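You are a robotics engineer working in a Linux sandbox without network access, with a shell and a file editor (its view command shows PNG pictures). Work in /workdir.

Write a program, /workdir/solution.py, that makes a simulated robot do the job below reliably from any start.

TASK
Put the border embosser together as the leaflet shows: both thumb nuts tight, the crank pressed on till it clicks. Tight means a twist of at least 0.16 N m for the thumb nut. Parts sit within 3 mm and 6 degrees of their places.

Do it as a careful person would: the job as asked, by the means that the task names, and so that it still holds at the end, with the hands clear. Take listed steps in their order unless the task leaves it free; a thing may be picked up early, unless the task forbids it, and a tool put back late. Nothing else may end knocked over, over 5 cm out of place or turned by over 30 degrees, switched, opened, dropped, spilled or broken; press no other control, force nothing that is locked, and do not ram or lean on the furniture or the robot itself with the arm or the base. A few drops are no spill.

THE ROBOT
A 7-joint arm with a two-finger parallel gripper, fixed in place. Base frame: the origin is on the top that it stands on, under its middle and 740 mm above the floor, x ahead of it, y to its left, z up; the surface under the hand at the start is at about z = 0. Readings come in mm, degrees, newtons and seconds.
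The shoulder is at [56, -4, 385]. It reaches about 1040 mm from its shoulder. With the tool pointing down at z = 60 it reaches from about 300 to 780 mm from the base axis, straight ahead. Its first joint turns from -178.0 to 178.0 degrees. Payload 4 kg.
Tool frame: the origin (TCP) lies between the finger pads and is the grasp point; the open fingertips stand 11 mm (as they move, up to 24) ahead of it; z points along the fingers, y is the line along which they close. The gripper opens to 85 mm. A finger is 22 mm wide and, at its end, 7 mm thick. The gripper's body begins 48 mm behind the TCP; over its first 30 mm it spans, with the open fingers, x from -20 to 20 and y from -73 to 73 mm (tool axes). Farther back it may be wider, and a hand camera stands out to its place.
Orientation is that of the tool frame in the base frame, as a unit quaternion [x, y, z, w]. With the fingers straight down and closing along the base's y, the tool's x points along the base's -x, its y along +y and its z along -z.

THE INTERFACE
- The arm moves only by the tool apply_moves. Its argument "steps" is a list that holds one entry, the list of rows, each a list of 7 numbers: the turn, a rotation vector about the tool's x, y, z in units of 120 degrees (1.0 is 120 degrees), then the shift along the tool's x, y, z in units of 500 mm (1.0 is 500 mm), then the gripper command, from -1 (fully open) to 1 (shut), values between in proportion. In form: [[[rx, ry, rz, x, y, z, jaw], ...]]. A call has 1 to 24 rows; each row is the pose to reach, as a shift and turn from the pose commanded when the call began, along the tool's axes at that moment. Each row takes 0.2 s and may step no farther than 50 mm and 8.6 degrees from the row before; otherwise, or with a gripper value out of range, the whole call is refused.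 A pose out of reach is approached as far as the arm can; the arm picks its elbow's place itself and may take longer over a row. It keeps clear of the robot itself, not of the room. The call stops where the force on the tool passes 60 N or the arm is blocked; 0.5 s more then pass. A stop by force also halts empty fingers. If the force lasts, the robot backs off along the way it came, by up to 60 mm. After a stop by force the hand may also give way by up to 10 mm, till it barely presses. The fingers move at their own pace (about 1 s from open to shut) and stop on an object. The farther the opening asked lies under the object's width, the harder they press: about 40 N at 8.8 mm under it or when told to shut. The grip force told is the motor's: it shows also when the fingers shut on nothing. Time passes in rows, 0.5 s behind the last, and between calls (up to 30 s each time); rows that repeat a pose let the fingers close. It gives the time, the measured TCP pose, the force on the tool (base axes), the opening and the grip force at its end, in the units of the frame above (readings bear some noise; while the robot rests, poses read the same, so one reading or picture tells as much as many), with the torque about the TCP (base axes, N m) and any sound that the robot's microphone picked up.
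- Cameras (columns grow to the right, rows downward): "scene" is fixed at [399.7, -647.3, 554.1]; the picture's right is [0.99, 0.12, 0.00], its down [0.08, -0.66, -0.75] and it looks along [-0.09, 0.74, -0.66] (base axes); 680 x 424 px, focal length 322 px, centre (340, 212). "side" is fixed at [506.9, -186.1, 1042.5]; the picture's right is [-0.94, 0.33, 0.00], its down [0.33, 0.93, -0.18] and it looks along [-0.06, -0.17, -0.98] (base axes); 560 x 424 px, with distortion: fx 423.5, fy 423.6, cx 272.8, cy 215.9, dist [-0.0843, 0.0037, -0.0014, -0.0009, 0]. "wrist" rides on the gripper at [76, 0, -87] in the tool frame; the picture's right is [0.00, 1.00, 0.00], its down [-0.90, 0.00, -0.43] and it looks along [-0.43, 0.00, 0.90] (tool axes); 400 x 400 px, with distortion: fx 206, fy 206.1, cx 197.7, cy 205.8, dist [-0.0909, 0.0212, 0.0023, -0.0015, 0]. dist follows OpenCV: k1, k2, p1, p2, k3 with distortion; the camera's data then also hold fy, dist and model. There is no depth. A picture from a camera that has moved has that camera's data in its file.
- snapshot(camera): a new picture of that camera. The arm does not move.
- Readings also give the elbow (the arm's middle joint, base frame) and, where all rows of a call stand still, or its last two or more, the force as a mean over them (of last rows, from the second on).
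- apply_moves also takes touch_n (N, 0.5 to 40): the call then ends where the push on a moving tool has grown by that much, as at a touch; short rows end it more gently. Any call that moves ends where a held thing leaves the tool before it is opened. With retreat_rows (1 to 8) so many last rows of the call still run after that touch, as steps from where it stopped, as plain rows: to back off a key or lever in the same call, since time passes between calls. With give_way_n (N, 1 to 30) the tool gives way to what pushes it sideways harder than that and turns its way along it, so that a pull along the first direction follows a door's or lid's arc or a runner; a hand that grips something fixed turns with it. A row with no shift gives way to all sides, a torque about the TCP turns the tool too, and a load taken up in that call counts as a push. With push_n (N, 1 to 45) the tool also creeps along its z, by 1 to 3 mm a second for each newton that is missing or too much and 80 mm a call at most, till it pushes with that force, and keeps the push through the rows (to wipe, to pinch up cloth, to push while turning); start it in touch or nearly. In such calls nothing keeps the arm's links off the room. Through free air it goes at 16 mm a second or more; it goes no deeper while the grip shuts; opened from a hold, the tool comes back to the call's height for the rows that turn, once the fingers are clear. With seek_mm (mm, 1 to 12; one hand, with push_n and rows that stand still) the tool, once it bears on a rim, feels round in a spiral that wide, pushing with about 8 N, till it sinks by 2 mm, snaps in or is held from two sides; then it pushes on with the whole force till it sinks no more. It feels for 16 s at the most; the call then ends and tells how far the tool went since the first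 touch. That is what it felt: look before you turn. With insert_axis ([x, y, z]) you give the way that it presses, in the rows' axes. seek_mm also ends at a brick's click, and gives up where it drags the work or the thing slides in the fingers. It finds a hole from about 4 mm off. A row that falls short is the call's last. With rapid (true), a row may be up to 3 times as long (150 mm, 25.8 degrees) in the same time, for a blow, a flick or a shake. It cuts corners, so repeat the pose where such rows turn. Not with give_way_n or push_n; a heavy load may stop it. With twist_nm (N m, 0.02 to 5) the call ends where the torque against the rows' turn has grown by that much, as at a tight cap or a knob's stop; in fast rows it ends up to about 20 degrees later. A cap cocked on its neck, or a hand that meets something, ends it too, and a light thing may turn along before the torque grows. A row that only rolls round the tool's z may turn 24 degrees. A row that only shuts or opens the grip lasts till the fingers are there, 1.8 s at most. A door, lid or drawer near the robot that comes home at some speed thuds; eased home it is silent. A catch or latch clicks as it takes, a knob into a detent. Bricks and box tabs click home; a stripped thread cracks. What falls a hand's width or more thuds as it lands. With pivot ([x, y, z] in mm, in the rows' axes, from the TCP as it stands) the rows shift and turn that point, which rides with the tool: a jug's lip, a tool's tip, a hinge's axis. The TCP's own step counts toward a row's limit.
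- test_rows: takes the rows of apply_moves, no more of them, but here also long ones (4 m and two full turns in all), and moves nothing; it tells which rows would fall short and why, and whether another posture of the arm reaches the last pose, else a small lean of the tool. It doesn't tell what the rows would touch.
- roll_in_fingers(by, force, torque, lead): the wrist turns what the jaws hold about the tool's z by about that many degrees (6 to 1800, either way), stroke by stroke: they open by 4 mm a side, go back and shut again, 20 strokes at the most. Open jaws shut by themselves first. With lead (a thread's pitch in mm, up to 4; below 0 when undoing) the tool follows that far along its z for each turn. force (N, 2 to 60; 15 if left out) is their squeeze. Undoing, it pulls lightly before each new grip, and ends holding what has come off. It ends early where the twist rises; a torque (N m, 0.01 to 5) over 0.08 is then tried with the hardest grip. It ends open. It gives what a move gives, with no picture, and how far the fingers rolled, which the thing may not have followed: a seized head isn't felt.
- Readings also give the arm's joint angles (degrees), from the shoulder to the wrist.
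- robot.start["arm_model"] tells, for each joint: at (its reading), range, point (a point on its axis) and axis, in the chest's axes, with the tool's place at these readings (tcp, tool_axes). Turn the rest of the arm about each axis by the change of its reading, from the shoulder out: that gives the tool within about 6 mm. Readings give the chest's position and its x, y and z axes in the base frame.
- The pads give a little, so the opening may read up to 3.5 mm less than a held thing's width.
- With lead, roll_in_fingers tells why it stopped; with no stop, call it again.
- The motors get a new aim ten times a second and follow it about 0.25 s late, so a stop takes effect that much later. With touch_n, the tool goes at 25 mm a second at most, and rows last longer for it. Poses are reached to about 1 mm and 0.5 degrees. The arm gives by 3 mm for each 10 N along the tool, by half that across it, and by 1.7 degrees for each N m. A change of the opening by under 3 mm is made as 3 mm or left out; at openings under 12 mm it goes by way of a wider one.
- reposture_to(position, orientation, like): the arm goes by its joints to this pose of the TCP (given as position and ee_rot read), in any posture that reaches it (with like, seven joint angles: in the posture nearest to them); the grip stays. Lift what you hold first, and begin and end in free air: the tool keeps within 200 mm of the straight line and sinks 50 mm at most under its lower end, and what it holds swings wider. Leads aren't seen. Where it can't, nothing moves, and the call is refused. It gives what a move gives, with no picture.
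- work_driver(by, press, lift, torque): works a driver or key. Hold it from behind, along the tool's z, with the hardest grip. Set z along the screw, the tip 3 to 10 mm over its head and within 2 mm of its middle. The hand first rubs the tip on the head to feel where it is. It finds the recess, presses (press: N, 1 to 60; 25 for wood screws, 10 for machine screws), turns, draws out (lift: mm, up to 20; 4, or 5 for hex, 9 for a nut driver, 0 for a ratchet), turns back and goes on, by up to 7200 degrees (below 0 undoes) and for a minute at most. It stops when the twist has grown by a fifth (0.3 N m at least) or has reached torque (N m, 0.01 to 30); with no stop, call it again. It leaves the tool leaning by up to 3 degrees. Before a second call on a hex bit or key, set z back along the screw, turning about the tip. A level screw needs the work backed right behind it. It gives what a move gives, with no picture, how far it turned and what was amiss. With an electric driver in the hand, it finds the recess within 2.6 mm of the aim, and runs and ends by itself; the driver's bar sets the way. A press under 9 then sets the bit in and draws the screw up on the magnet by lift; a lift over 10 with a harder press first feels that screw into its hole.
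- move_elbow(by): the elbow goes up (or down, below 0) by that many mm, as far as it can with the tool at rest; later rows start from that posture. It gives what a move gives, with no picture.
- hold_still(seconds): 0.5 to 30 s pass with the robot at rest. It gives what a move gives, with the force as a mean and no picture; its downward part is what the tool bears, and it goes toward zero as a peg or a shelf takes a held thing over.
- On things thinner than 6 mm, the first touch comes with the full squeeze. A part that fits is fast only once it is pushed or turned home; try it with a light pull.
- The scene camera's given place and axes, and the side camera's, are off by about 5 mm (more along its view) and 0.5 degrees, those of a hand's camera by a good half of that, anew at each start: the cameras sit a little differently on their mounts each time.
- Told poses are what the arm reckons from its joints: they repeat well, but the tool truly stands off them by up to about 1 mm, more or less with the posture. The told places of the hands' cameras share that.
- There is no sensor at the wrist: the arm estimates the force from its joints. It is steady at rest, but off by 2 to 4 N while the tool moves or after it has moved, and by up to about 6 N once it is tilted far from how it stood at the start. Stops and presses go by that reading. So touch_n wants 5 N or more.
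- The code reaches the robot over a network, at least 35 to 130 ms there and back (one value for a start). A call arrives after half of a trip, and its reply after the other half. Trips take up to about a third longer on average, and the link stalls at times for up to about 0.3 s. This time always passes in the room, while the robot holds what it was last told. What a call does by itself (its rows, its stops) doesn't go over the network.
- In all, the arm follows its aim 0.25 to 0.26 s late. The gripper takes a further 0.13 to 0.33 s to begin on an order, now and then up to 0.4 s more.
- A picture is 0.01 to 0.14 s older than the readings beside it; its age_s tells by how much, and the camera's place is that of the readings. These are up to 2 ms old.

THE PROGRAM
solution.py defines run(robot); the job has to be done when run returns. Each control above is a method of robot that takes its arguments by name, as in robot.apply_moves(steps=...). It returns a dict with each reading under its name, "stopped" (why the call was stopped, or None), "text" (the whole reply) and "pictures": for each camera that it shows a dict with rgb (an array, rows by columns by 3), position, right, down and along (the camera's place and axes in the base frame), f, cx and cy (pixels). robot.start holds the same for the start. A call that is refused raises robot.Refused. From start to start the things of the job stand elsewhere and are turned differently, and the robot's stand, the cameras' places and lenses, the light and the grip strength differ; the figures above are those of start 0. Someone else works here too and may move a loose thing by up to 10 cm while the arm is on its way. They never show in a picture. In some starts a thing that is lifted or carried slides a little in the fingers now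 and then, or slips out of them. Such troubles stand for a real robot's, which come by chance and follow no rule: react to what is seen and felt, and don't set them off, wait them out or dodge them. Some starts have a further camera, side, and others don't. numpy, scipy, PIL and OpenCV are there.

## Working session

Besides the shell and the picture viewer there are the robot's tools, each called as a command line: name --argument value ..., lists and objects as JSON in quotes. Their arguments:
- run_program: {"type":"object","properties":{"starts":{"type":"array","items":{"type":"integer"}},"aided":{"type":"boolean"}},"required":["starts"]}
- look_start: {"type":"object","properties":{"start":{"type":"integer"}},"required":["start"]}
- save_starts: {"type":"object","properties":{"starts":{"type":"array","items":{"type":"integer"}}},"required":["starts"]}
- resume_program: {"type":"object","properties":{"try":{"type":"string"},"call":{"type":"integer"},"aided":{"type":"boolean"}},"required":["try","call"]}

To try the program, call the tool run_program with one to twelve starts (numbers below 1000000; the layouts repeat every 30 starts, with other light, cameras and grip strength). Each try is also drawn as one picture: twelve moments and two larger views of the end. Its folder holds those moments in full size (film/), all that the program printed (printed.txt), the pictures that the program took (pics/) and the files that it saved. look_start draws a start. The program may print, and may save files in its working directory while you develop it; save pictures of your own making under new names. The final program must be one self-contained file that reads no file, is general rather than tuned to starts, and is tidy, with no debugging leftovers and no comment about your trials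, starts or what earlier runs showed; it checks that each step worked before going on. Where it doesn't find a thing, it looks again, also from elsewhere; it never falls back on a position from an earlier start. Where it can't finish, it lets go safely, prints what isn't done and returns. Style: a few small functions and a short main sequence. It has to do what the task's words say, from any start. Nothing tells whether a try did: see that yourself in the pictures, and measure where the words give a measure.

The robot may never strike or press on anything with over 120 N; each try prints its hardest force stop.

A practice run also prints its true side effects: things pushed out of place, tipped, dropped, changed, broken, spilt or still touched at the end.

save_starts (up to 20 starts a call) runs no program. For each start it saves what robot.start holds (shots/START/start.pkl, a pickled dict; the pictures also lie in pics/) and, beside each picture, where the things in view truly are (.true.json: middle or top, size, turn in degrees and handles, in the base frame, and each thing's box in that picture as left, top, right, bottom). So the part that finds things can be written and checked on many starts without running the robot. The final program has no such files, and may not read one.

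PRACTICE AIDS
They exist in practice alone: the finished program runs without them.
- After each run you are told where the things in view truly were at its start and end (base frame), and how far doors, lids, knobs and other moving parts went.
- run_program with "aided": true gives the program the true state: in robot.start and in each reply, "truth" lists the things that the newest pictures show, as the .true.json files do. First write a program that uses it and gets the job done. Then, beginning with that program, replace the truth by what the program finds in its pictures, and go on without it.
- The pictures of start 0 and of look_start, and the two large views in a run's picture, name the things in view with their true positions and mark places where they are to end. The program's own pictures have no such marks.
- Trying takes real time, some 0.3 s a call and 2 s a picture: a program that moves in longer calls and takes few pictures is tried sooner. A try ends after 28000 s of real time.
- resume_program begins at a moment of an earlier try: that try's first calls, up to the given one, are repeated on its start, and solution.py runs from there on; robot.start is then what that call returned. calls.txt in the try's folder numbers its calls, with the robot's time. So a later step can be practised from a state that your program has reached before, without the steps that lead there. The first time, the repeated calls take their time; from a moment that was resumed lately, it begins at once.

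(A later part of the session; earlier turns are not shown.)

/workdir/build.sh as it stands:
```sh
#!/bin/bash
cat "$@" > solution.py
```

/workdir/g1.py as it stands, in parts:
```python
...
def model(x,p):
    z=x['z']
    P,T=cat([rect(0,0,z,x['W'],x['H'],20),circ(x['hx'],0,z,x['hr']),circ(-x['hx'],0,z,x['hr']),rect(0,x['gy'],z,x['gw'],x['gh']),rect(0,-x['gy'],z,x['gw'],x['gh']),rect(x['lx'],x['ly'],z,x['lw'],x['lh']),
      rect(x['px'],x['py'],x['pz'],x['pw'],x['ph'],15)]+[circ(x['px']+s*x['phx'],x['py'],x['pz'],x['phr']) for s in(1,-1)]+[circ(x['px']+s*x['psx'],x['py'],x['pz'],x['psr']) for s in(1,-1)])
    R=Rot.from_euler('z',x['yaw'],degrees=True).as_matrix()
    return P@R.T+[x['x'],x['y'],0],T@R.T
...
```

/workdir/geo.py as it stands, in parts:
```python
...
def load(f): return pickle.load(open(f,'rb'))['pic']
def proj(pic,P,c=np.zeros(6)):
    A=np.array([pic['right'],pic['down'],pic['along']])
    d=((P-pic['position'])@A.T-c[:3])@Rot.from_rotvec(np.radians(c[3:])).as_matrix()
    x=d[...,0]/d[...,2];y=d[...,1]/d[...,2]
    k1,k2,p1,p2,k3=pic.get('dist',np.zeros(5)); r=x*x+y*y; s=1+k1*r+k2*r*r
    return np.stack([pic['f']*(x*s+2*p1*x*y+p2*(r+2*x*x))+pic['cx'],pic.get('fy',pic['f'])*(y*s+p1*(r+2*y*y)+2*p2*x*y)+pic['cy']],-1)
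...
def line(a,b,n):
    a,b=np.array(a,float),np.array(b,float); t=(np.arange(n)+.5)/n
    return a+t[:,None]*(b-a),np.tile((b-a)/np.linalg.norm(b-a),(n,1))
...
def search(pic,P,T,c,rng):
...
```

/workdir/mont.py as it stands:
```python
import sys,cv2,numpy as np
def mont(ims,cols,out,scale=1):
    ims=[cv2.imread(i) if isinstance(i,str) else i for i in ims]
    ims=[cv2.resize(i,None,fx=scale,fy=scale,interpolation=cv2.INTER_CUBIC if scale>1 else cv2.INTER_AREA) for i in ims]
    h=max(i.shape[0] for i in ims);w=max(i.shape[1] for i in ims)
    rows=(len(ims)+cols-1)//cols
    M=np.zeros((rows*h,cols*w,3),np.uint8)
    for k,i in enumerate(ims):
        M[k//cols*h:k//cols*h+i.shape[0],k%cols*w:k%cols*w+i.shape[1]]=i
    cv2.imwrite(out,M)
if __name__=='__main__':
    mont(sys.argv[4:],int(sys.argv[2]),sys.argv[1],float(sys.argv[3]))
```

```bash
mkdir -p /workdir/src; cd /workdir; cat > src/a_head.py <<'E'
"""Assembles the border embosser as its leaflet shows.

Parts are found by fitting their shapes to the edges in the wrist camera's pictures. A part that
lies askew or cannot be taken from straight above is first stood upright at a free place.
Lengths are in mm, angles in degrees, poses are 4 x 4 matrices.
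"""
import itertools

import cv2
import numpy as np
from scipy.optimize import least_squares
from scipy.spatial.transform import Rotation

UP = np.array([0.0, 0.0, 1.0])


class Failed(Exception):
    """A step did not work."""


# ---------------------------------------------------------------- poses

def pose(place=(0, 0, 0), turn=(0, 0, 0)):
    """Pose from a place and a rotation vector or matrix."""
    out = np.eye(4)
    turn = np.asarray(turn, float)
    out[:3, :3] = turn if turn.ndim == 2 else cv2.Rodrigues(np.radians(turn))[0]
    out[:3, 3] = place
    return out


def shift(x=0, y=0, z=0):
    return pose((x, y, z))


def spin(x=0, y=0, z=0):
    return pose(turn=(x, y, z))


def inverse(frame):
    return pose(-frame[:3, :3].T @ frame[:3, 3], frame[:3, :3].T)


def apply(frame, points):
    return np.asarray(points, float) @ frame[:3, :3].T + frame[:3, 3]


def turn_of(frame):
    return Rotation.from_matrix(frame[:3, :3]).as_rotvec(degrees=True)


def unit(vector):
    return vector / (np.linalg.norm(vector, axis=-1, keepdims=True) + 1e-12)


def wrap(angle):
    return (angle + 180) % 360 - 180


def heading(vector):
    return np.degrees(np.arctan2(vector[1], vector[0]))


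def tilt_of(frame):
    return np.degrees(np.arccos(np.clip(frame[2, 2], -1, 1)))


def distance(a, b):
    return np.linalg.norm(a[:3, 3] - b[:3, 3])


def axes(y, z):
    """Rotation matrix with this z axis and its y axis as near as can be to the given one."""
    z = unit(np.asarray(z, float))
    x = unit(np.cross(y, z))
    return np.column_stack([x, np.cross(z, x), z])


def downward(place, yaw):
    """Tool pose with the fingers straight down and the wrist camera looking toward yaw."""
    return pose(place, (0, 0, yaw)) @ spin(y=180)


E
cat > src/b_shape.py <<'E'
# ---------------------------------------------------------------- shapes

def ring(x, radius, z, gap):
    count = int(max(12, 2 * np.pi * radius / gap))
    angle = (np.arange(count) + 0.5) * 2 * np.pi / count
    cos, sin = np.cos(angle), np.sin(angle)
    step = 2 * np.pi * radius / count
    return np.c_[x + radius * cos, radius * sin, z + 0 * cos, -sin * step, cos * step, 0 * cos]


def segment(a, b, gap):
    a, b = np.array(a, float), np.array(b, float)
    count = int(max(2, np.linalg.norm(b - a) / gap))
    share = (np.arange(count)[:, None] + 0.5) / count
    return np.c_[a + share * (b - a), np.tile((b - a) / count, (count, 1))]


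def box_edges(low, high, gap):
    corners = sorted(set(itertools.product(*zip(low, high))))
    return np.vstack([segment(a, b, gap) for a, b in itertools.combinations(corners, 2)
                      if sum(u != v for u, v in zip(a, b)) == 1])


def box(x, y, width, depth, bottom, top):
    return np.array([[x - width / 2, y - depth / 2, bottom], [x + width / 2, y + depth / 2, top]], float)


class Shape:
    """A solid of boxes and upright cylinders (x, radius, bottom, top), with holes and marks on it."""

    def __init__(self, cylinders=(), boxes=(), holes=(), marks=(), knob=None, gap=2.0):
        self.cylinders, self.boxes = list(cylinders), list(boxes)
        edges = [ring(x, r, z, gap) for x, r, *ends in cylinders for z in ends]
        edges += [ring(*hole, gap) for hole in holes]
        edges += [box_edges(*each, gap) for each in (*boxes, *marks)]
        profiles = [(x, [(r, bottom), (r, top)]) for x, r, bottom, top in cylinders]
        if knob:
            x, profile = knob
            profiles.append(knob)
            self.cylinders += [(x, min(a[0], b[0]), a[1], b[1]) for a, b in zip(profile, profile[1:])]
        flanks = [segment((x, *a), (x, *b), gap) for x, line in profiles for a, b in zip(line, line[1:])]
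        self.edges = np.vstack(edges)
        self.flanks = np.vstack(flanks) if flanks else np.zeros((0, 6))
        self.points = np.vstack([self.edges[:, :3]] + [ring(x, r, z, 4)[:, :3] for x, r, z in self.flanks[::2, :3]])
        self.middle = (self.points.min(0) + self.points.max(0)) / 2
        self.radius = np.linalg.norm(self.points - self.middle, axis=1).max()

    def outline(self, eye):
        """Points and tangents of the edges and contours that show from the eye (own axes)."""
        x, r, z, _, dr, dz = self.flanks.T
        cos = (r - dr / dz * (z - eye[2])) / (np.hypot(eye[0] - x, eye[1]) + 1e-6)
        lines = [self.edges]
        for side in (1, -1):
            angle = np.arctan2(eye[1], eye[0] - x) + side * np.arccos(np.clip(cos, -1, 1))
            c, s = np.cos(angle), np.sin(angle)
            lines.append(np.c_[x + r * c, r * s, z, dr * c, dr * s, dz][abs(cos) < 1])
        lines = np.vstack(lines)
        lines = lines[~self.hides(lines[:, :3], eye)]
        return lines[:, :3], lines[:, 3:]

    def hides(self, points, eye, skin=0.15):
        """Whether the solid stands between each point and the eye (own axes)."""
        rays = eye - points + 1e-9
        hidden = np.zeros(len(points), bool)
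        for low, high in self.boxes:
            a, b = (low + skin - points) / rays, (high - skin - points) / rays
            hidden |= np.maximum(np.minimum(a, b).max(1), 0) < np.maximum(a, b).min(1)
        flat = (rays[:, :2] ** 2).sum(1)
        for x, r, bottom, top in self.cylinders:
            off = points[:, :2] - (x, 0)
            mid = -(off * rays[:, :2]).sum(1) / flat
            half = np.sqrt(np.maximum(mid ** 2 - ((off ** 2).sum(1) - (r - skin) ** 2) / flat, 0))
            a, b = (bottom + skin - points[:, 2]) / rays[:, 2], (top - skin - points[:, 2]) / rays[:, 2]
            enter = np.maximum(np.maximum(mid - half, np.minimum(a, b)), 0)
            hidden |= enter < np.minimum(mid + half, np.maximum(a, b))
        return hidden


E
cat > g3.py <<'E'
exec(open('src/a_head.py').read()+open('src/b_shape.py').read())
import pickle,geo,sys
from mont import mont
CAL=pickle.load(open('cal.pkl','rb'))
def dims(run,names,make,x0,free=None,half=40,rngs=(5,4,3,2,2),seed={}):
    pics=[pickle.load(open(f'runs/{run}/{n}.pkl','rb'))['pic'] for n in names]; c=CAL[run][1]
    def T(x): return pose([x['x'],x['y'],x['z']],[0,0,x.get('yaw',0)])@spin(y=x.get('ry',0))@spin(x=x.get('rx',0))
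    x=dict(x0); free=free or list(x0)
    def lines(x,p):
        F=T(x); P,D=make(x).outline(apply(inverse(F),p['position'])); return apply(F,P),unit(D)@F[:3,:3].T
    from scipy.spatial import cKDTree
    for rng in rngs:
        M=[]
        for p in pics:
            q,n,ok=geo.search(p,*lines(x,p),c,rng); M.append((q[ok],n[ok],geo.proj(p,lines(x,p)[0],c)[ok]))
        def res(v):
            y=dict(x); y.update(zip(free,v)); o=[]
            for p,(q,n,q0) in zip(pics,M):
                P,D=lines(y,p); u=geo.proj(p,P,c); t=unit(geo.proj(p,P+.1*D,c)-u); nn=np.c_[-t[:,1],t[:,0]]
                k=cKDTree(np.c_[u,6*(nn[:,0]**2-.5),6*nn[:,0]*nn[:,1]]).query(np.c_[q0,6*(n[:,0]**2-.5),6*n[:,0]*n[:,1]])[1]
                o.append(((u[k]-q)*nn[k]).sum(1)*np.sign((nn[k]*n).sum(1)))
            return np.concatenate(o+[(v-[x0[k] for k in free])*.1])
        o=least_squares(res,[x[k] for k in free],loss='cauchy',f_scale=rng/5,max_nfev=8); x.update(zip(free,o.x))
    print(names,'med',np.median(abs(o.fun)).round(2),{k:round(float(v),1) for k,v in x.items()})
    O=[];sc=300//(2*half)+1
    for p in pics:
        q=geo.proj(p,lines(x,p)[0],c); m=np.round((q.min(0)+q.max(0))/2).astype(int)-half
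        im=cv2.warpAffine(p['rgb'][...,::-1],np.array([[sc,0,-sc*m[0]],[0,sc,-sc*m[1]]],float),(2*half*sc,2*half*sc),flags=cv2.INTER_CUBIC)
        for u in (q-m)*sc: cv2.circle(im,tuple(np.round(u).astype(int)),1,(0,255,0),-1)
        O.append(cv2.resize(im,(320,320)))
    return O
if __name__=='__main__':
  A='006_start0';B='005_start1';O=[]
  O+=dims(A,['bush0','bush1','bush2'],lambda x:Shape([(0,x['r1'],0,x['h1']),(0,x['r'],x['h1'],x['h'])],holes=[(0,x['b'],x['h'])]),dict(x=445,y=-409,z=8,r1=7,h1=7,r=11,h=17,b=4.5),half=30)
  O+=dims(A,['nut0','nut1','base6'],lambda x:Shape([(0,x['r'],0,x['h'])],holes=[(0,x['b'],x['h'])]),dict(x=360,y=-312,z=8,r=14,h=14,b=4),half=36)
  rol=lambda x:Shape([(0,x['rs'],0,x['h1']),(0,x['r'],x['h1'],x['h2']),(0,x['rt'],x['h2'],x['h'])])
  O+=dims(A,['brass0','brass1','crank3'],rol,dict(x=272,y=-204,z=8,rs=4,rt=4,h1=14,h2=48,h=86,r=15),half=60)
  O+=dims(A,['rubber0','rubber1','base6'],rol,dict(x=623,y=-160,z=8,rs=4,rt=4,h1=14,h2=48,h=68,r=15),half=50)
  def crank(x): return Shape([(0,x['r'],0,x['h'])],[box((x['a1']+6)/2,0,x['a1']-6,x['aw'],x['az0'],x['az1'])],holes=[(0,4.3,0)],knob=(x['kx'],[(x['kr']*.6,x['az1']),(x['kr'],x['az1']+4),(x['kr'],x['kz']-7),(x['kr']*.75,x['kz']-2.4),(x['kr']*.3,x['kz']-.3)]))
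  O+=dims(A,['crank0','crank1','crank2','crank3'],crank,dict(x=189,y=-298,z=18,yaw=-3,rx=90,ry=3,r=10,h=18,a1=48,aw=13,az0=11,az1=17,kx=41,kr=7,kz=46),half=55,rngs=(7,6,5,4,3,2,2))
  O+=dims(A,['bush0','bush1'],lambda x:Shape(boxes=[box(0,0,x['w'],x['d'],0,x['h'])]),dict(x=499,y=-393,z=8,w=8,d=16,h=11),half=30)
  mont(O,6,'v/a.png')
E
time python3 g3.py
```

```text
['bush0', 'bush1', 'bush2'] med 0.34 {'x': 443.5, 'y': -408.8, 'z': 8.0, 'r1': 6.6, 'h1': 7.2, 'r': 11.0, 'h': 16.5, 'b': 4.0}
['nut0', 'nut1', 'base6'] med 0.35 {'x': 359.0, 'y': -311.4, 'z': 7.4, 'r': 14.0, 'h': 14.6, 'b': 4.0}
['brass0', 'brass1', 'crank3'] med 0.41 {'x': 270.7, 'y': -203.3, 'z': 7.7, 'rs': 3.5, 'rt': 3.7, 'h1': 16.6, 'h2': 51.3, 'h': 85.9, 'r': 14.9}
['rubber0', 'rubber1', 'base6'] med 0.27 {'x': 622.2, 'y': -160.1, 'z': 9.0, 'rs': 3.7, 'rt': 3.1, 'h1': 15.8, 'h2': 50.6, 'h': 67.5, 'r': 14.7}
['crank0', 'crank1', 'crank2', 'crank3'] med 0.38 {'x': 190.8, 'y': -297.4, 'z': 24.4, 'yaw': -2.6, 'rx': 97.9, 'ry': 3.7, 'r': 6.6, 'h': 17.5, 'a1': 45.2, 'aw': -0.1, 'az0': 11.4, 'az1': 16.9, 'kx': 39.0, 'kr': 7.1, 'kz': 48.5}
['bush0', 'bush1'] med 0.4 {'x': 495.9, 'y': -392.9, 'z': 8.0, 'w': 7.1, 'd': 18.1, 'h': 9.5}
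real	0m7.756s
user	0m8.609s
sys	0m0.128s
```

View /workdir/v/a.png

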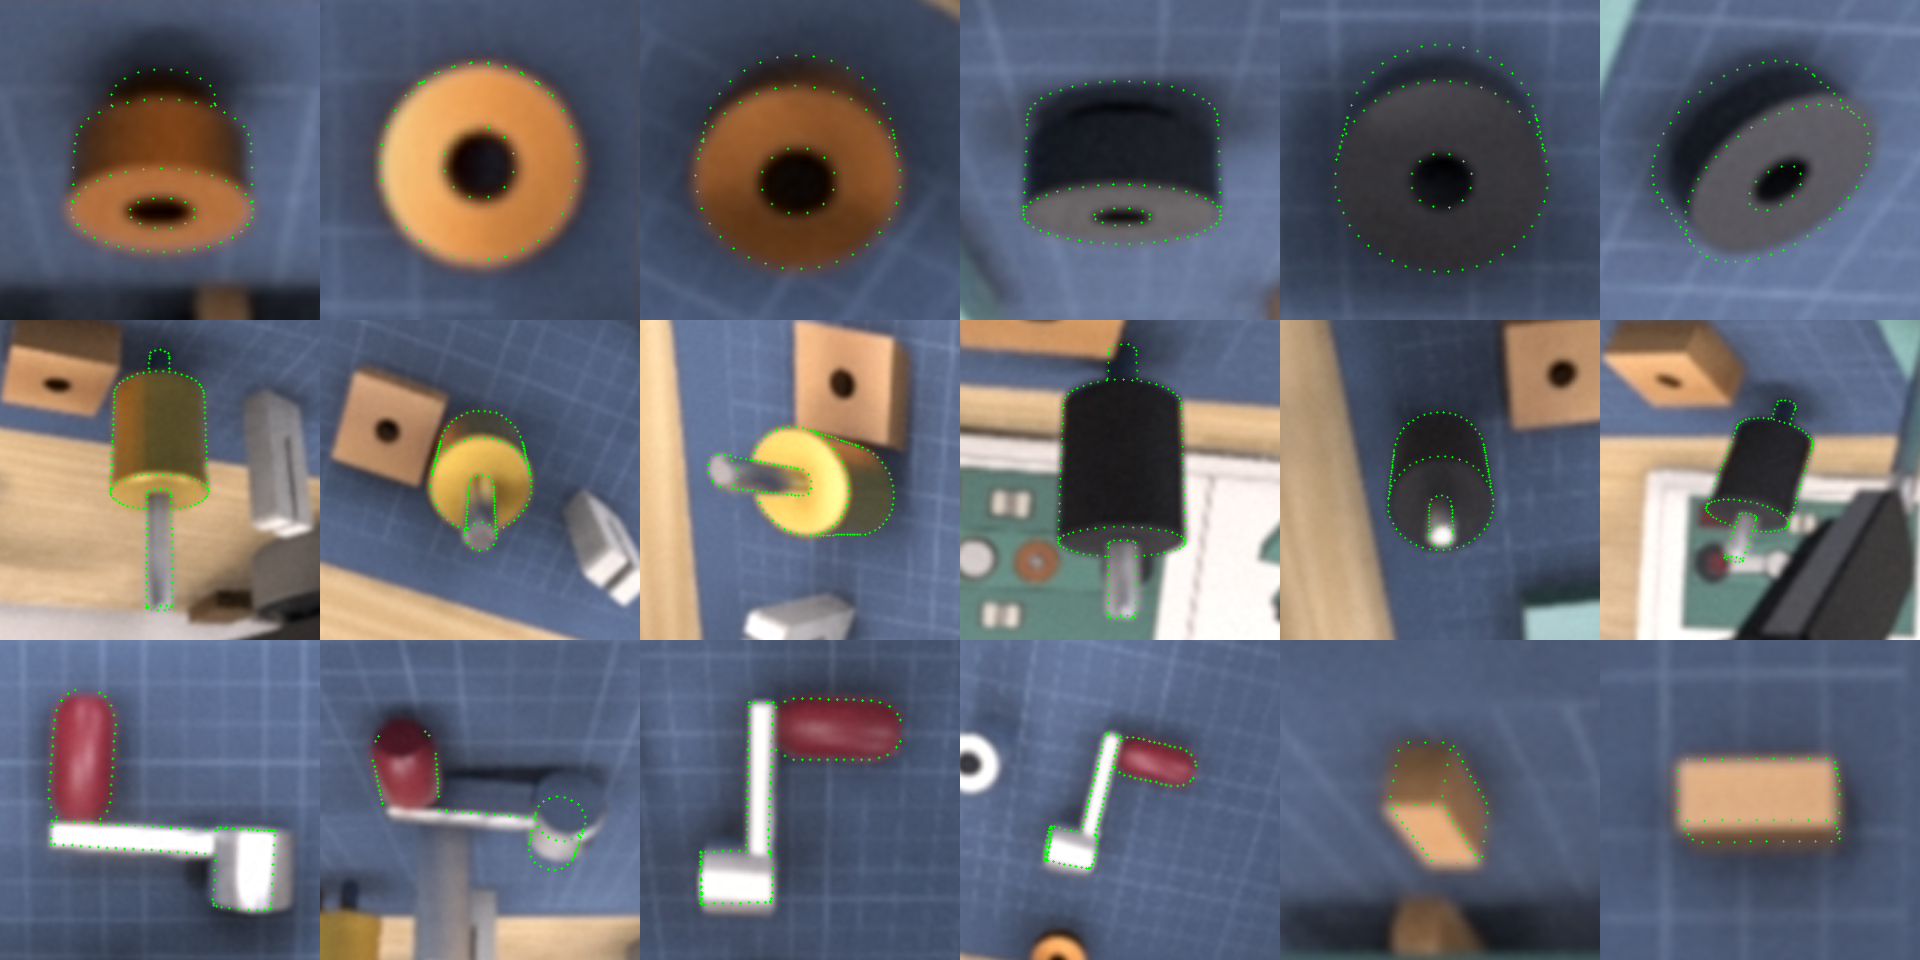

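```bash
cd /workdir
cat > h1.py <<'E'
exec(open('src/a_head.py').read()+open('src/b_shape.py').read())
import pickle,geo
from mont import mont
def tip_depth(opening): return min(24.0, np.sqrt(57.15**2-(opening/2-5.3)**2)-32.4)
def hand_boxes(opening):
    half,tip=opening/2,tip_depth(opening)
    side=[((-11,half,tip-22),(11,half+8,tip)),((-11,half,tip-40),(11,half+13,tip-22)),((-14,half+3,tip-56),(14,half+30,tip-38)),((-20,0,-78),(20,max(half+31,58),tip-56))]
    side+=[((a[0],-b[1],a[2]),(b[0],-a[1],b[2])) for a,b in side]
    return np.array(side+[((-40,-45,-140),(40,45,-72)),((-48,-48,-355),(48,48,-135)),((35,-16,-125),(102,16,-80)),((-68,-20,-130),(-35,20,-85)),((35,-52,-180),(88,52,-138))],float)
O=[];CAL=pickle.load(open('cal.pkl','rb'))['006_start0'][1]
for n in ('hand0','hand1','hand4','fing0','fing2','fing3'):
    d=pickle.load(open(f'runs/006_start0/{n}.pkl','rb')); p=d['pic']; F=pose(d['pos'],d['rot']); sc=2
    im=cv2.resize(p['rgb'][...,::-1].copy(),None,fx=sc,fy=sc,interpolation=cv2.INTER_CUBIC)
    B=hand_boxes(d['opening'])
    for b in (B if n[0]=='h' else B[:8]):
        P=apply(F,box_edges(*b,1.5)[:,:3]); P=P[(P-p['position'])@p['along']>30]
        for u in geo.proj(p,P,CAL if n[0]=='f' else np.zeros(6))*sc:
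            if abs(u).max()<3000: cv2.circle(im,tuple(np.round(u).astype(int)),1,(0,255,0),-1)
    O.append(im[:620,450:1100] if n[0]=='h' else cv2.resize(im[300:],None,fx=.8,fy=.8))
mont(O,3,'v/a.png')
E
python3 h1.py
```

```text
(no output)
```

View /workdir/v/a.png

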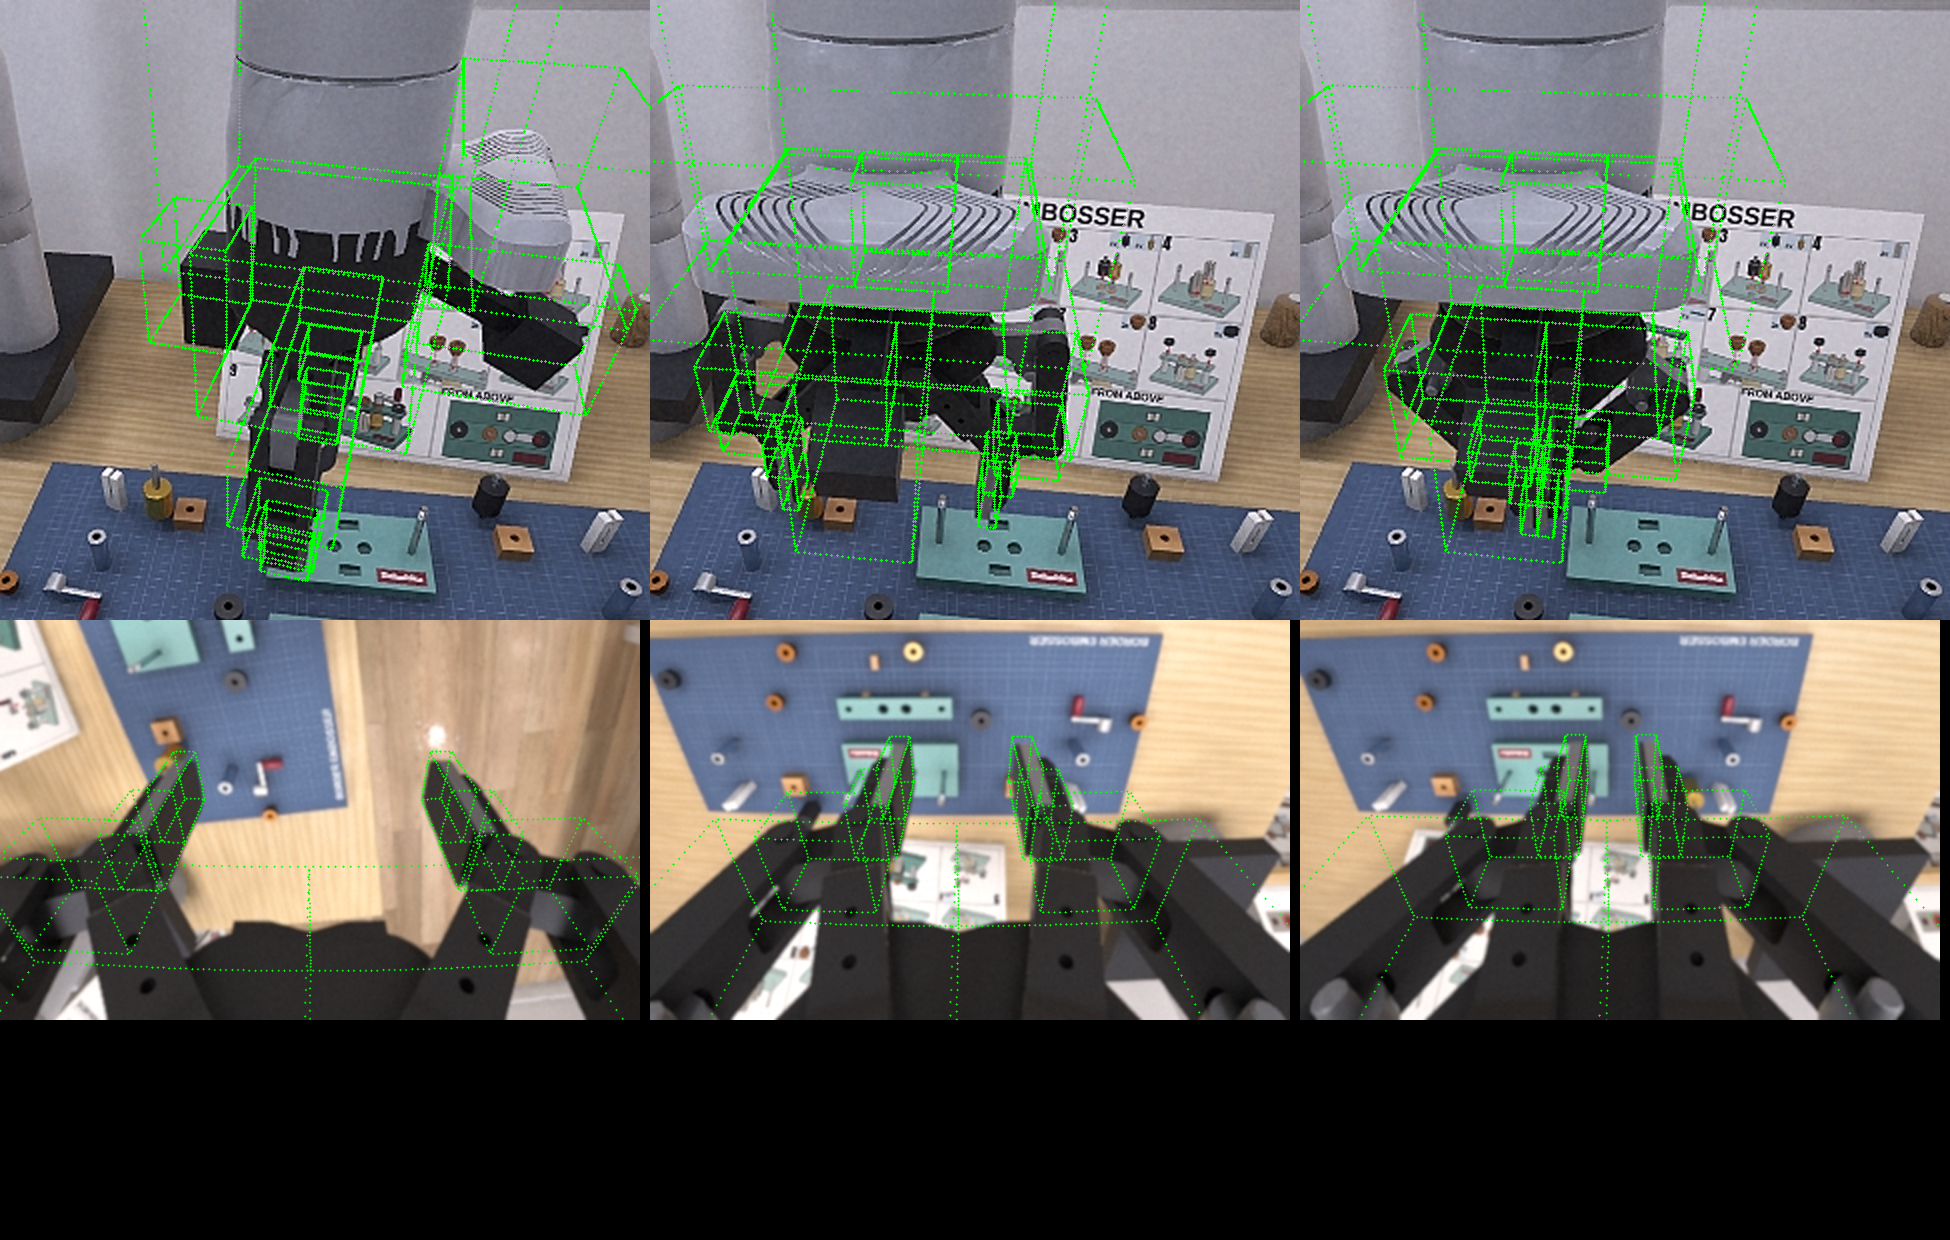

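```bash
cd /workdir; cat > src/e_arm.py <<'E'
# ---------------------------------------------------------------- the arm

SHOULDER = np.array([60.0, 0.0, 385.0])
UPPER_ARM, FOREARM, WRIST = 421.0, 314.0, 309.0
OPEN = 85.0


def tip_depth(opening):
    """How far the fingertips stand ahead of the TCP."""
    return min(24.0, np.sqrt(57.15 ** 2 - (opening / 2 - 5.3) ** 2) - 32.4)


def hand_boxes(opening):
    """Boxes round the fingers (the first eight), the gripper's body, the wrist and the cameras."""
    half, tip = opening / 2, tip_depth(opening)
    finger = [((-11, half, tip - 20), (11, half + 8, tip)),
              ((-12, half, tip - 40), (12, half + 15, tip - 20)),
              ((-16, half + 2, tip - 58), (16, half + 30, tip - 38)),
              ((-20, max(0, half - 14), -78), (20, max(half + 31, 58), tip - 56))]
    other = [((a[0], -b[1], a[2]), (b[0], -a[1], b[2])) for a, b in finger]
    body = [((-20, -45, -78), (20, 45, -48)), ((-40, -45, -140), (40, 45, -72)), ((-48, -48, -360), (48, 48, -125)),
            ((35, -16, -120), (100, 16, -80)), ((-65, -20, -125), (-35, 20, -85)), ((35, -52, -155), (80, 52, -112))]
    return np.array(finger + other + body, float)


def elbow_for(wrist):
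    """The elbow's highest place for this place of the wrist."""
    span = wrist - SHOULDER
    length = np.linalg.norm(span)
    along = (UPPER_ARM ** 2 - FOREARM ** 2 + length ** 2) / (2 * length)
    rise = unit(UP - span * span[2] / length ** 2)
    return SHOULDER + span / length * along + rise * np.sqrt(max(UPPER_ARM ** 2 - along ** 2, 0))


def roll_of(tool):
    """How far the tool is rolled from the middle of the last joint's range."""
    out = unit((apply(tool, (0, 0, -WRIST)) - SHOULDER) * (1, 1, 0))
    middle = axes(np.cross(out, UP), tool[:3, 2])
    return -heading(middle.T @ tool[:3, 0])


def reachable(tool):
    wrist = apply(tool, (0, 0, -WRIST))
    bend = unit(wrist - elbow_for(wrist)) @ tool[:3, 2]
    return (262 < np.linalg.norm(wrist - SHOULDER) < 715 and np.linalg.norm((wrist - SHOULDER)[:2]) > 200
            and bend > -0.3 and abs(roll_of(tool)) < 140)


def between(start, goal, step=45.0, turn=8.0):
    """Poses on the straight way; the roll never passes through the last joint's end."""
    roll = roll_of(goal) - roll_of(start)
    swing = turn_of(inverse(start) @ goal @ spin(z=roll))
    count = int(np.ceil(max(1, distance(start, goal) / step, np.linalg.norm(swing - (0, 0, roll)) * 1.05 / turn)))
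    return [pose(start[:3, 3] * (1 - share) + goal[:3, 3] * share,
                 (start @ spin(*swing * share) @ spin(z=-roll * share))[:3, :3])
            for share in np.arange(1, count + 1) / count]


class Arm:
    """Moves the robot to poses in its base frame and keeps its last readings."""

    def __init__(self, robot):
        self.robot = robot
        self.model = robot.start["arm_model"]
        self.jaws = OPEN
        self.read(robot.start)

    def read(self, reply):
        self.reply = reply
        self.pose = pose(reply["position"], Rotation.from_quat(reply["ee_rot"]).as_matrix())
        self.joints = np.array(reply["joint angles"])
        self.opening = reply["opening"]
        return reply

    def steps(self, poses):
        back = inverse(self.pose)
        grip = float(np.clip(1 - 2 * self.jaws / OPEN, -1, 1))
        return [[[*map(float, turn_of(back @ each) / 120), *map(float, (back @ each)[:3, 3] / 500), grip]
                 for each in poses]]

    def follow(self, poses, **options):
        """Goes through the poses; tells whether nothing stopped it."""
        for first in range(0, len(poses), 24):
            if first:
                poses = poses[:first] + [pose(p[:3, 3], p[:3, :3]) for p in poses[first:]]
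            self.read(self.robot.apply_moves(steps=self.steps(poses[first:first + 24]), **options))
            if self.reply["stopped"] or "out of reach" in self.reply["text"]:
                return False
        return True

    def move(self, goal, step=45.0, **options):
        return self.follow(between(self.pose, goal, step), **options)

    def rise(self, height, step=45.0):
        return self.move(shift(z=height) @ self.pose, step)

    def grip(self, opening):
        self.jaws = opening
        self.follow([self.pose])

    def tool_at(self, joints):
        out = shift(*self.robot.start["chest position"])
        for angle, zero, point, axis in zip(joints, *(self.model[key] for key in ("at", "point", "axis"))):
            turn = spin(*np.multiply(axis, angle - zero))
            out = out @ shift(*(point - apply(turn, point))) @ turn
        return out @ pose(self.model["tcp"], np.transpose(self.model["tool_axes"]))

    def posture_for(self, tool):
        """Joint angles for this pose with the elbow up and the wrist unflipped."""
        def misfit(joints):
            off = inverse(tool) @ self.tool_at(joints)
            return np.r_[off[:3, 3], 5 * turn_of(off), 0.1 * joints[2], 0.06 * joints[4]]
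        guess = [heading(apply(tool, (0, 0, -WRIST)) - SHOULDER), 45, 0, 100, 0, 35, roll_of(tool)]
        limits = np.transpose(self.model["range"])
        return least_squares(misfit, np.clip(guess, limits[0] + 1, limits[1] - 1), bounds=limits, xtol=1e-4).x

    def repose(self, tool, joints):
        quaternion = Rotation.from_matrix(tool[:3, :3]).as_quat()
        self.read(self.robot.reposture_to(position=tool[:3, 3].tolist(), orientation=quaternion.tolist(),
                                          like=joints.tolist()))


E
cat > t2.py <<'E'
import pickle,time
def run(robot):
    a=Arm(robot); t0=time.time()
    def log(tag):
        r=a.reply; print(tag,'t',r['time_s'],'pos',r['position'],'J',np.round(a.joints).astype(int),'F',r['wrist_force'],r['stopped'],[l for l in r['text'].split('\n') if 'reach' in l])
    truth={}
    def snap(name):
        r=robot.snapshot(camera='wrist'); a.read(r)
        for t in r['truth']: truth[t['name'],tuple(t['centre'])]=t
        pickle.dump(dict(pic=r['pictures']['wrist'],pose=a.pose,opening=a.opening,truth=r['truth']),open(name+'.pkl','wb'))
    def goto(T,tag,z=0):
        q=a.posture_for(T)
        top=max(z,a.pose[2,3],T[2,3]); up=shift(z=top-a.pose[2,3])@a.pose; over=shift(z=top-T[2,3])@T
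        path=(between(a.pose,up) if top>a.pose[2,3]+1 else [])+between(up,over)+(between(over,T) if top>T[2,3]+1 else [])
        keep=path[len(path)%1::1]
        try: r=robot.test_rows(steps=a.steps(path[:24])); txt=r['text']
        except Exception as e: txt='EXC '+str(e); r={}
        if tag=='hi0' or 'short' in txt: print('TEST',tag,{k:v for k,v in r.items() if k not in('truth','pictures')})
        drift=abs(a.joints-a.posture_for(a.pose)).max()
        if drift>50 or 'short' in txt:
            a.move(up); t=a.reply['time_s']; q0=a.joints; a.repose(over,a.posture_for(over)); print('  repose',round(drift),round(a.reply['time_s']-t,1),abs(q0-a.joints).max().round(),(a.joints-a.posture_for(over)).round()); a.move(T)
        else: a.follow(path)
        log(tag); 
    def lean(T):
        out=unit((T[:3,3]-SHOULDER)*(1,1,0)); ax=np.cross(out,UP)
        for l in (0,8,-8,16,-16,24,-24,32,40):
            U=pose(T[:3,3],(spin(*ax*l)@T)[:3,:3])
            if reachable(U) and reachable(shift(z=80)@U): return U
    for t in robot.start['truth']: truth[t['name'],tuple(t['centre'])]=t
    pl=[t for t in truth.values() if t['name']=='bridge plate'][0]
    B=pose([*pl['centre'][:2],0],[0,0,pl['yaw']])@shift(y=52)
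    a.rise(310-a.pose[2,3])
    yaws=sorted([pl['yaw']+90,pl['yaw']-90],key=lambda y:max(abs(roll_of(downward(apply(B,(x,0,300)),y))) for x in(-200,200)))
    yaw=yaws[0]; sg=1 if yaw>pl['yaw'] else -1
    xs=sorted((-210,0,210),key=lambda x:np.linalg.norm(apply(B,(x,0,300))-a.pose[:3,3]))[0]
    for k,x in enumerate((-210,0,210) if xs<=0 else (210,0,-210)):
        T=lean(downward(apply(B,(x,50 if sg>0 else 0,310)),yaw))
        if T is None: print('unreach',k); continue
        goto(T,f'hi{k}'); snap(f'hi{k}')
    az=heading(apply(B,(0,30,0))-SHOULDER)
    for k,(ro,pit) in enumerate(((-100,0),(0,12),(100,0))):
        T=downward(apply(B,(0,25,125)),az+180+ro)@spin(y=pit); goto(T,f'cal{k}'); snap(f'cal{k}')
    for k,(x,y) in enumerate(((220,50),(220,-70),(-220,-70),(-220,50))):
        T=lean(downward(apply(B,(x,y,150)),yaw))
        if T is None: print('unreach',k); continue
        goto(T,f'lo{k}'); snap(f'lo{k}')
    parts=[t for t in truth.values() if t['name'].split()[-1] in('bush','nut','roller','guide','sleeve','crank')]
    seen=set(); n=0
    for t in parts:
        odd=t['tilt'] or t['foot_top_z'][0]<5
        if not odd and t['name'] in seen: continue
        if not odd: seen.add(t['name'])
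        c=np.array(t['centre']); loc=apply(inverse(B),c)
        near=[o['foot_top_z'][1] for o in truth.values() if 'board' not in o['name'] and 'leaflet' not in o['name'] and np.linalg.norm((o['centre']-c)[:2])<(170 if 'base' in o['name'] else 110)]
        z=max(max(near)+25,c[2]+45); az=heading(c-SHOULDER); y=az+180
        if loc[1]>90: y=pl['yaw']+90 if abs(wrap(pl['yaw']+90-az-180))<125 else y; z=max(z,120)
        for j,s in enumerate((-45,45)):
            T=downward([c[0],c[1],z],y)@shift(x=(-20 if loc[1]<90 else 35),y=s); T=lean(T)
            if T is None: print('unreach',t); continue
            goto(T,f'near{n}_{j}',130 if j==0 else 0); snap(f'near{n}_{j}')
        pickle.dump(t,open(f'near{n}.tru','wb')); n+=1
    pickle.dump(list(truth.values()),open('all.tru','wb'))
    print('real',time.time()-t0)
E
./build.sh src/a_head.py src/b_shape.py src/e_arm.py t2.py; python3 - <<'E'
exec(open('/workdir/solution.py').read())
import pickle,time
class R: start=pickle.load(open('/workdir/shots/0/start.pkl','rb'))
a=Arm(R); print(a.joints,roll_of(a.pose),a.tool_at(a.joints).round(2),a.pose.round(2))
for p,y in (((500,0,100),180),((500,0,100),120),((300,300,20),300),((240,200,20),270)):
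    T=downward(p,y); t=time.time(); print(roll_of(T),reachable(T),a.posture_for(T).round(),time.time()-t)
P=between(downward((500,0,100),60),downward((500,100,100),300)); print([round(roll_of(p)) for p in P])
E
```

```text
[ -41.5   24.1    5.1   99.2   -2.5   56.9 -132.5] -135.09597085868805 [[  -1.      0.     -0.    367.81]
 [   0.      1.      0.   -307.17]
 [   0.      0.     -1.    286.73]
 [   0.      0.      0.      1.  ]] [[  -1.     0.     0.   367.6]
 [   0.     1.     0.  -307.8]
 [   0.     0.    -1.   287.3]
 [   0.     0.     0.     1. ]]
-7.016709298527859e-15 True [ -0.  44.   0. 108.   0.  28.   0.] 0.02856159210205078
-59.9999999999752 True [ -0.  44.   0. 108.   0.  28. -60.] 0.028799772262573242
68.65980825407068 True [ 51.  53.   0. 118.   0.   9.  69.] 0.02515435218811035
41.98721249578816 True [ 48.  53.   0. 139.  -0. -13.  42.] 0.033709049224853516
[-113, -106, -99, -92, -85, -77, -70, -63, -56, -49, -42, -35, -28, -21, -14, -6, 1, 8, 15, 22, 29, 36, 43, 50, 57, 65, 72, 79, 86, 93, 100, 107]
```

```bash
cd /workdir; python3 - <<'E'
s=open('src/e_arm.py').read()
s=s.replace("""            if first:
                poses = poses[:first] + [pose(p[:3, 3], p[:3, :3]) for p in poses[first:]]
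""","")
open('src/e_arm.py','w').write(s)
E
./build.sh src/a_head.py src/b_shape.py src/e_arm.py t2.py
```

```text
(no output)
```

run_program --starts '[10,17]' --aided true

```text
start 10: the program crashed; ended at 5 s after 4 calls; force stops 0; side effects: none; picture: runs/007_start10/film.png
truly, at the start (base frame, mm): bronze bush middle [289.0, 306.0, 16.0], turned 169.0 degrees; bronze bush middle [363.0, 375.0, 16.0], turned -82.0 degrees; bronze bush middle [577.0, 274.0, 16.0], turned 95.0 degrees; bronze bush middle [471.0, 465.0, 8.0], turned -172.0 degrees; brass pattern roller middle [287.0, 184.0, 51.0], turned -119.0 degrees; rubber roller middle [570.0, 146.0, 42.0], turned -45.0 degrees; strip guide middle [680.0, 190.0, 34.0], turned 160.0 degrees; spacer sleeve middle [675.0, 270.0, 31.0], turned 180.0 degrees; strip guide middle [170.0, 190.0, 34.0], turned -160.0 degrees; spacer sleeve middle [175.0, 270.0, 31.0], turned 180.0 degrees; bridge plate middle [425.0, 332.0, 22.0], turned 180.0 degrees; thumb nut middle [744.0, 240.0, 15.0], turned 164.0 degrees; thumb nut middle [339.0, 426.0, 15.0], turned 90.0 degrees; hand crank middle [559.0, 434.0, 16.0], turned 33.0 degrees; border embosser board middle [425.0, 280.0, 13.0], turned 180.0 degrees; embosser base middle [425.0, 230.0, 50.0], turned 180.0 degrees
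truly, at the end (base frame, mm): bronze bush middle [289.0, 306.0, 16.0], turned 169.0 degrees; bronze bush middle [363.0, 375.0, 16.0], turned -82.0 degrees; bronze bush middle [577.0, 274.0, 16.0], turned 95.0 degrees; bronze bush middle [471.0, 465.0, 8.0], turned -172.0 degrees; brass pattern roller middle [287.0, 184.0, 51.0], turned -119.0 degrees; rubber roller middle [570.0, 146.0, 42.0], turned -45.0 degrees; strip guide middle [680.0, 190.0, 34.0], turned 160.0 degrees; spacer sleeve middle [675.0, 270.0, 31.0], turned 180.0 degrees; strip guide middle [170.0, 190.0, 34.0], turned -160.0 degrees; spacer sleeve middle [175.0, 270.0, 31.0], turned 180.0 degrees; bridge plate middle [425.0, 332.0, 22.0], turned 180.0 degrees; thumb nut middle [744.0, 240.0, 15.0], turned 164.0 degrees; thumb nut middle [339.0, 426.0, 15.0], turned 90.0 degrees; hand crank middle [559.0, 434.0, 16.0], turned 33.0 degrees; embosser base middle [425.0, 230.0, 50.0], turned 180.0 degrees; border embosser board middle [425.0, 280.0, 13.0], turned 180.0 degrees
TEST hi0 {'stopped': None, 'text': 'every row is in reach', 'every row is in reach': ''}
hi0 t 4.4 pos [635.8, 230.9, 310.1] J [ 27  48  15  51 -11  82  74] F [-0.2, 0.8, -2.3] None []
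Traceback (most recent call last):
  File "solution.py", line 320, in run
    goto(T,f'hi{k}'); snap(f'hi{k}')
                      ~~~~^^^^^^^^^^
  File "solution.py", line 289, in snap
    r=robot.snapshot(camera='wrist'); a.read(r)
                                      ~~~~~~^^^
  File "solution.py", line 231, in read
    self.pose = pose(reply["position"], Rotation.from_quat(reply["ee_rot"]).as_matrix())
                     ~~~~~^^^^^^^^^^^^
KeyError: 'position'

start 17: the program crashed; ended at 4 s after 4 calls; force stops 0; side effects: none; picture: runs/007_start17/film.png
truly, at the start (base frame, mm): bronze bush middle [740.0, 422.0, 16.0], turned -130.0 degrees; bronze bush middle [358.0, 491.0, 10.0], turned -167.0 degrees; bronze bush middle [694.0, 398.0, 16.0], turned 91.0 degrees; bronze bush middle [316.0, 297.0, 16.0], turned -158.0 degrees; brass pattern roller middle [601.0, 184.0, 51.0], turned 60.0 degrees; rubber roller middle [430.0, 200.0, 42.0], turned 124.0 degrees; strip guide middle [680.0, 240.0, 34.0], turned 160.0 degrees; spacer sleeve middle [675.0, 320.0, 31.0], turned 180.0 degrees; strip guide middle [170.0, 240.0, 34.0], turned -160.0 degrees; spacer sleeve middle [175.0, 320.0, 31.0], turned 180.0 degrees; bridge plate middle [425.0, 382.0, 22.0], turned 180.0 degrees; thumb nut middle [710.0, 487.0, 11.0], turned 149.0 degrees; thumb nut middle [269.0, 314.0, 15.0], turned -160.0 degrees; hand crank middle [597.0, 437.0, 17.0], turned 176.0 degrees; border embosser board middle [425.0, 330.0, 13.0], turned 180.0 degrees; embosser base middle [425.0, 280.0, 50.0], turned 180.0 degrees
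truly, at the end (base frame, mm): bronze bush middle [740.0, 422.0, 16.0], turned -130.0 degrees; bronze bush middle [358.0, 491.0, 10.0], turned -167.0 degrees; bronze bush middle [694.0, 398.0, 16.0], turned 91.0 degrees; bronze bush middle [316.0, 297.0, 16.0], turned -158.0 degrees; brass pattern roller middle [601.0, 184.0, 51.0], turned 60.0 degrees; rubber roller middle [430.0, 200.0, 42.0], turned 124.0 degrees; strip guide middle [680.0, 240.0, 34.0], turned 160.0 degrees; spacer sleeve middle [675.0, 320.0, 31.0], turned 180.0 degrees; strip guide middle [170.0, 240.0, 34.0], turned -160.0 degrees; spacer sleeve middle [175.0, 320.0, 31.0], turned 180.0 degrees; bridge plate middle [425.0, 382.0, 22.0], turned 180.0 degrees; thumb nut middle [710.0, 487.0, 11.0], turned 149.0 degrees; thumb nut middle [269.0, 314.0, 15.0], turned -160.0 degrees; hand crank middle [597.0, 437.0, 17.0], turned 176.0 degrees; embosser base middle [425.0, 280.0, 50.0], turned 180.0 degrees; border embosser board middle [425.0, 330.0, 13.0], turned 180.0 degrees
TEST hi0 {'stopped': None, 'text': 'every row is in reach', 'every row is in reach': ''}
hi0 t 4.3 pos [215.0, 279.8, 310.3] J [ 69   8   9 117  -1  55  31] F [0.5, -0.2, 0.2] None []
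Traceback (most recent call last):
  File "solution.py", line 320, in run
    goto(T,f'hi{k}'); snap(f'hi{k}')
                      ~~~~^^^^^^^^^^
  File "solution.py", line 289, in snap
    r=robot.snapshot(camera='wrist'); a.read(r)
                                      ~~~~~~^^^
  File "solution.py", line 231, in read
    self.pose = pose(reply["position"], Rotation.from_quat(reply["ee_rot"]).as_matrix())
                     ~~~~~^^^^^^^^^^^^
KeyError: 'position'
```

```bash
cd /workdir; ls runs; R=$(ls -d runs/*start10 | tail -1); cut -c1-400 $R/printed.txt | sed 's/ F \[.*\] None \[\]//'
```

```text
002_start1
004_start1
005_start1
006_start0
007_start10
007_start17
TEST hi0 {'stopped': None, 'text': 'every row is in reach', 'every row is in reach': ''}
hi0 t 4.4 pos [635.8, 230.9, 310.1] J [ 27  48  15  51 -11  82  74]
Traceback (most recent call last):
  File "solution.py", line 320, in run
    goto(T,f'hi{k}'); snap(f'hi{k}')
                      ~~~~^^^^^^^^^^
  File "solution.py", line 289, in snap
    r=robot.snapshot(camera='wrist'); a.read(r)
                                      ~~~~~~^^^
  File "solution.py", line 231, in read
    self.pose = pose(reply["position"], Rotation.from_quat(reply["ee_rot"]).as_matrix())
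                     ~~~~~^^^^^^^^^^^^
KeyError: 'position'
```

```bash
cd /workdir
sed -i "s/; a.read(r)$//; s/^import pickle,time/import pickle,time,builtins\ndef print(*a): builtins.print(*a,file=open('log.txt','a'))/; s/'short' in txt/'every row' not in txt/g" t2.py; ./build.sh src/a_head.py src/b_shape.py src/e_arm.py t2.py
```

```text
(no output)
```

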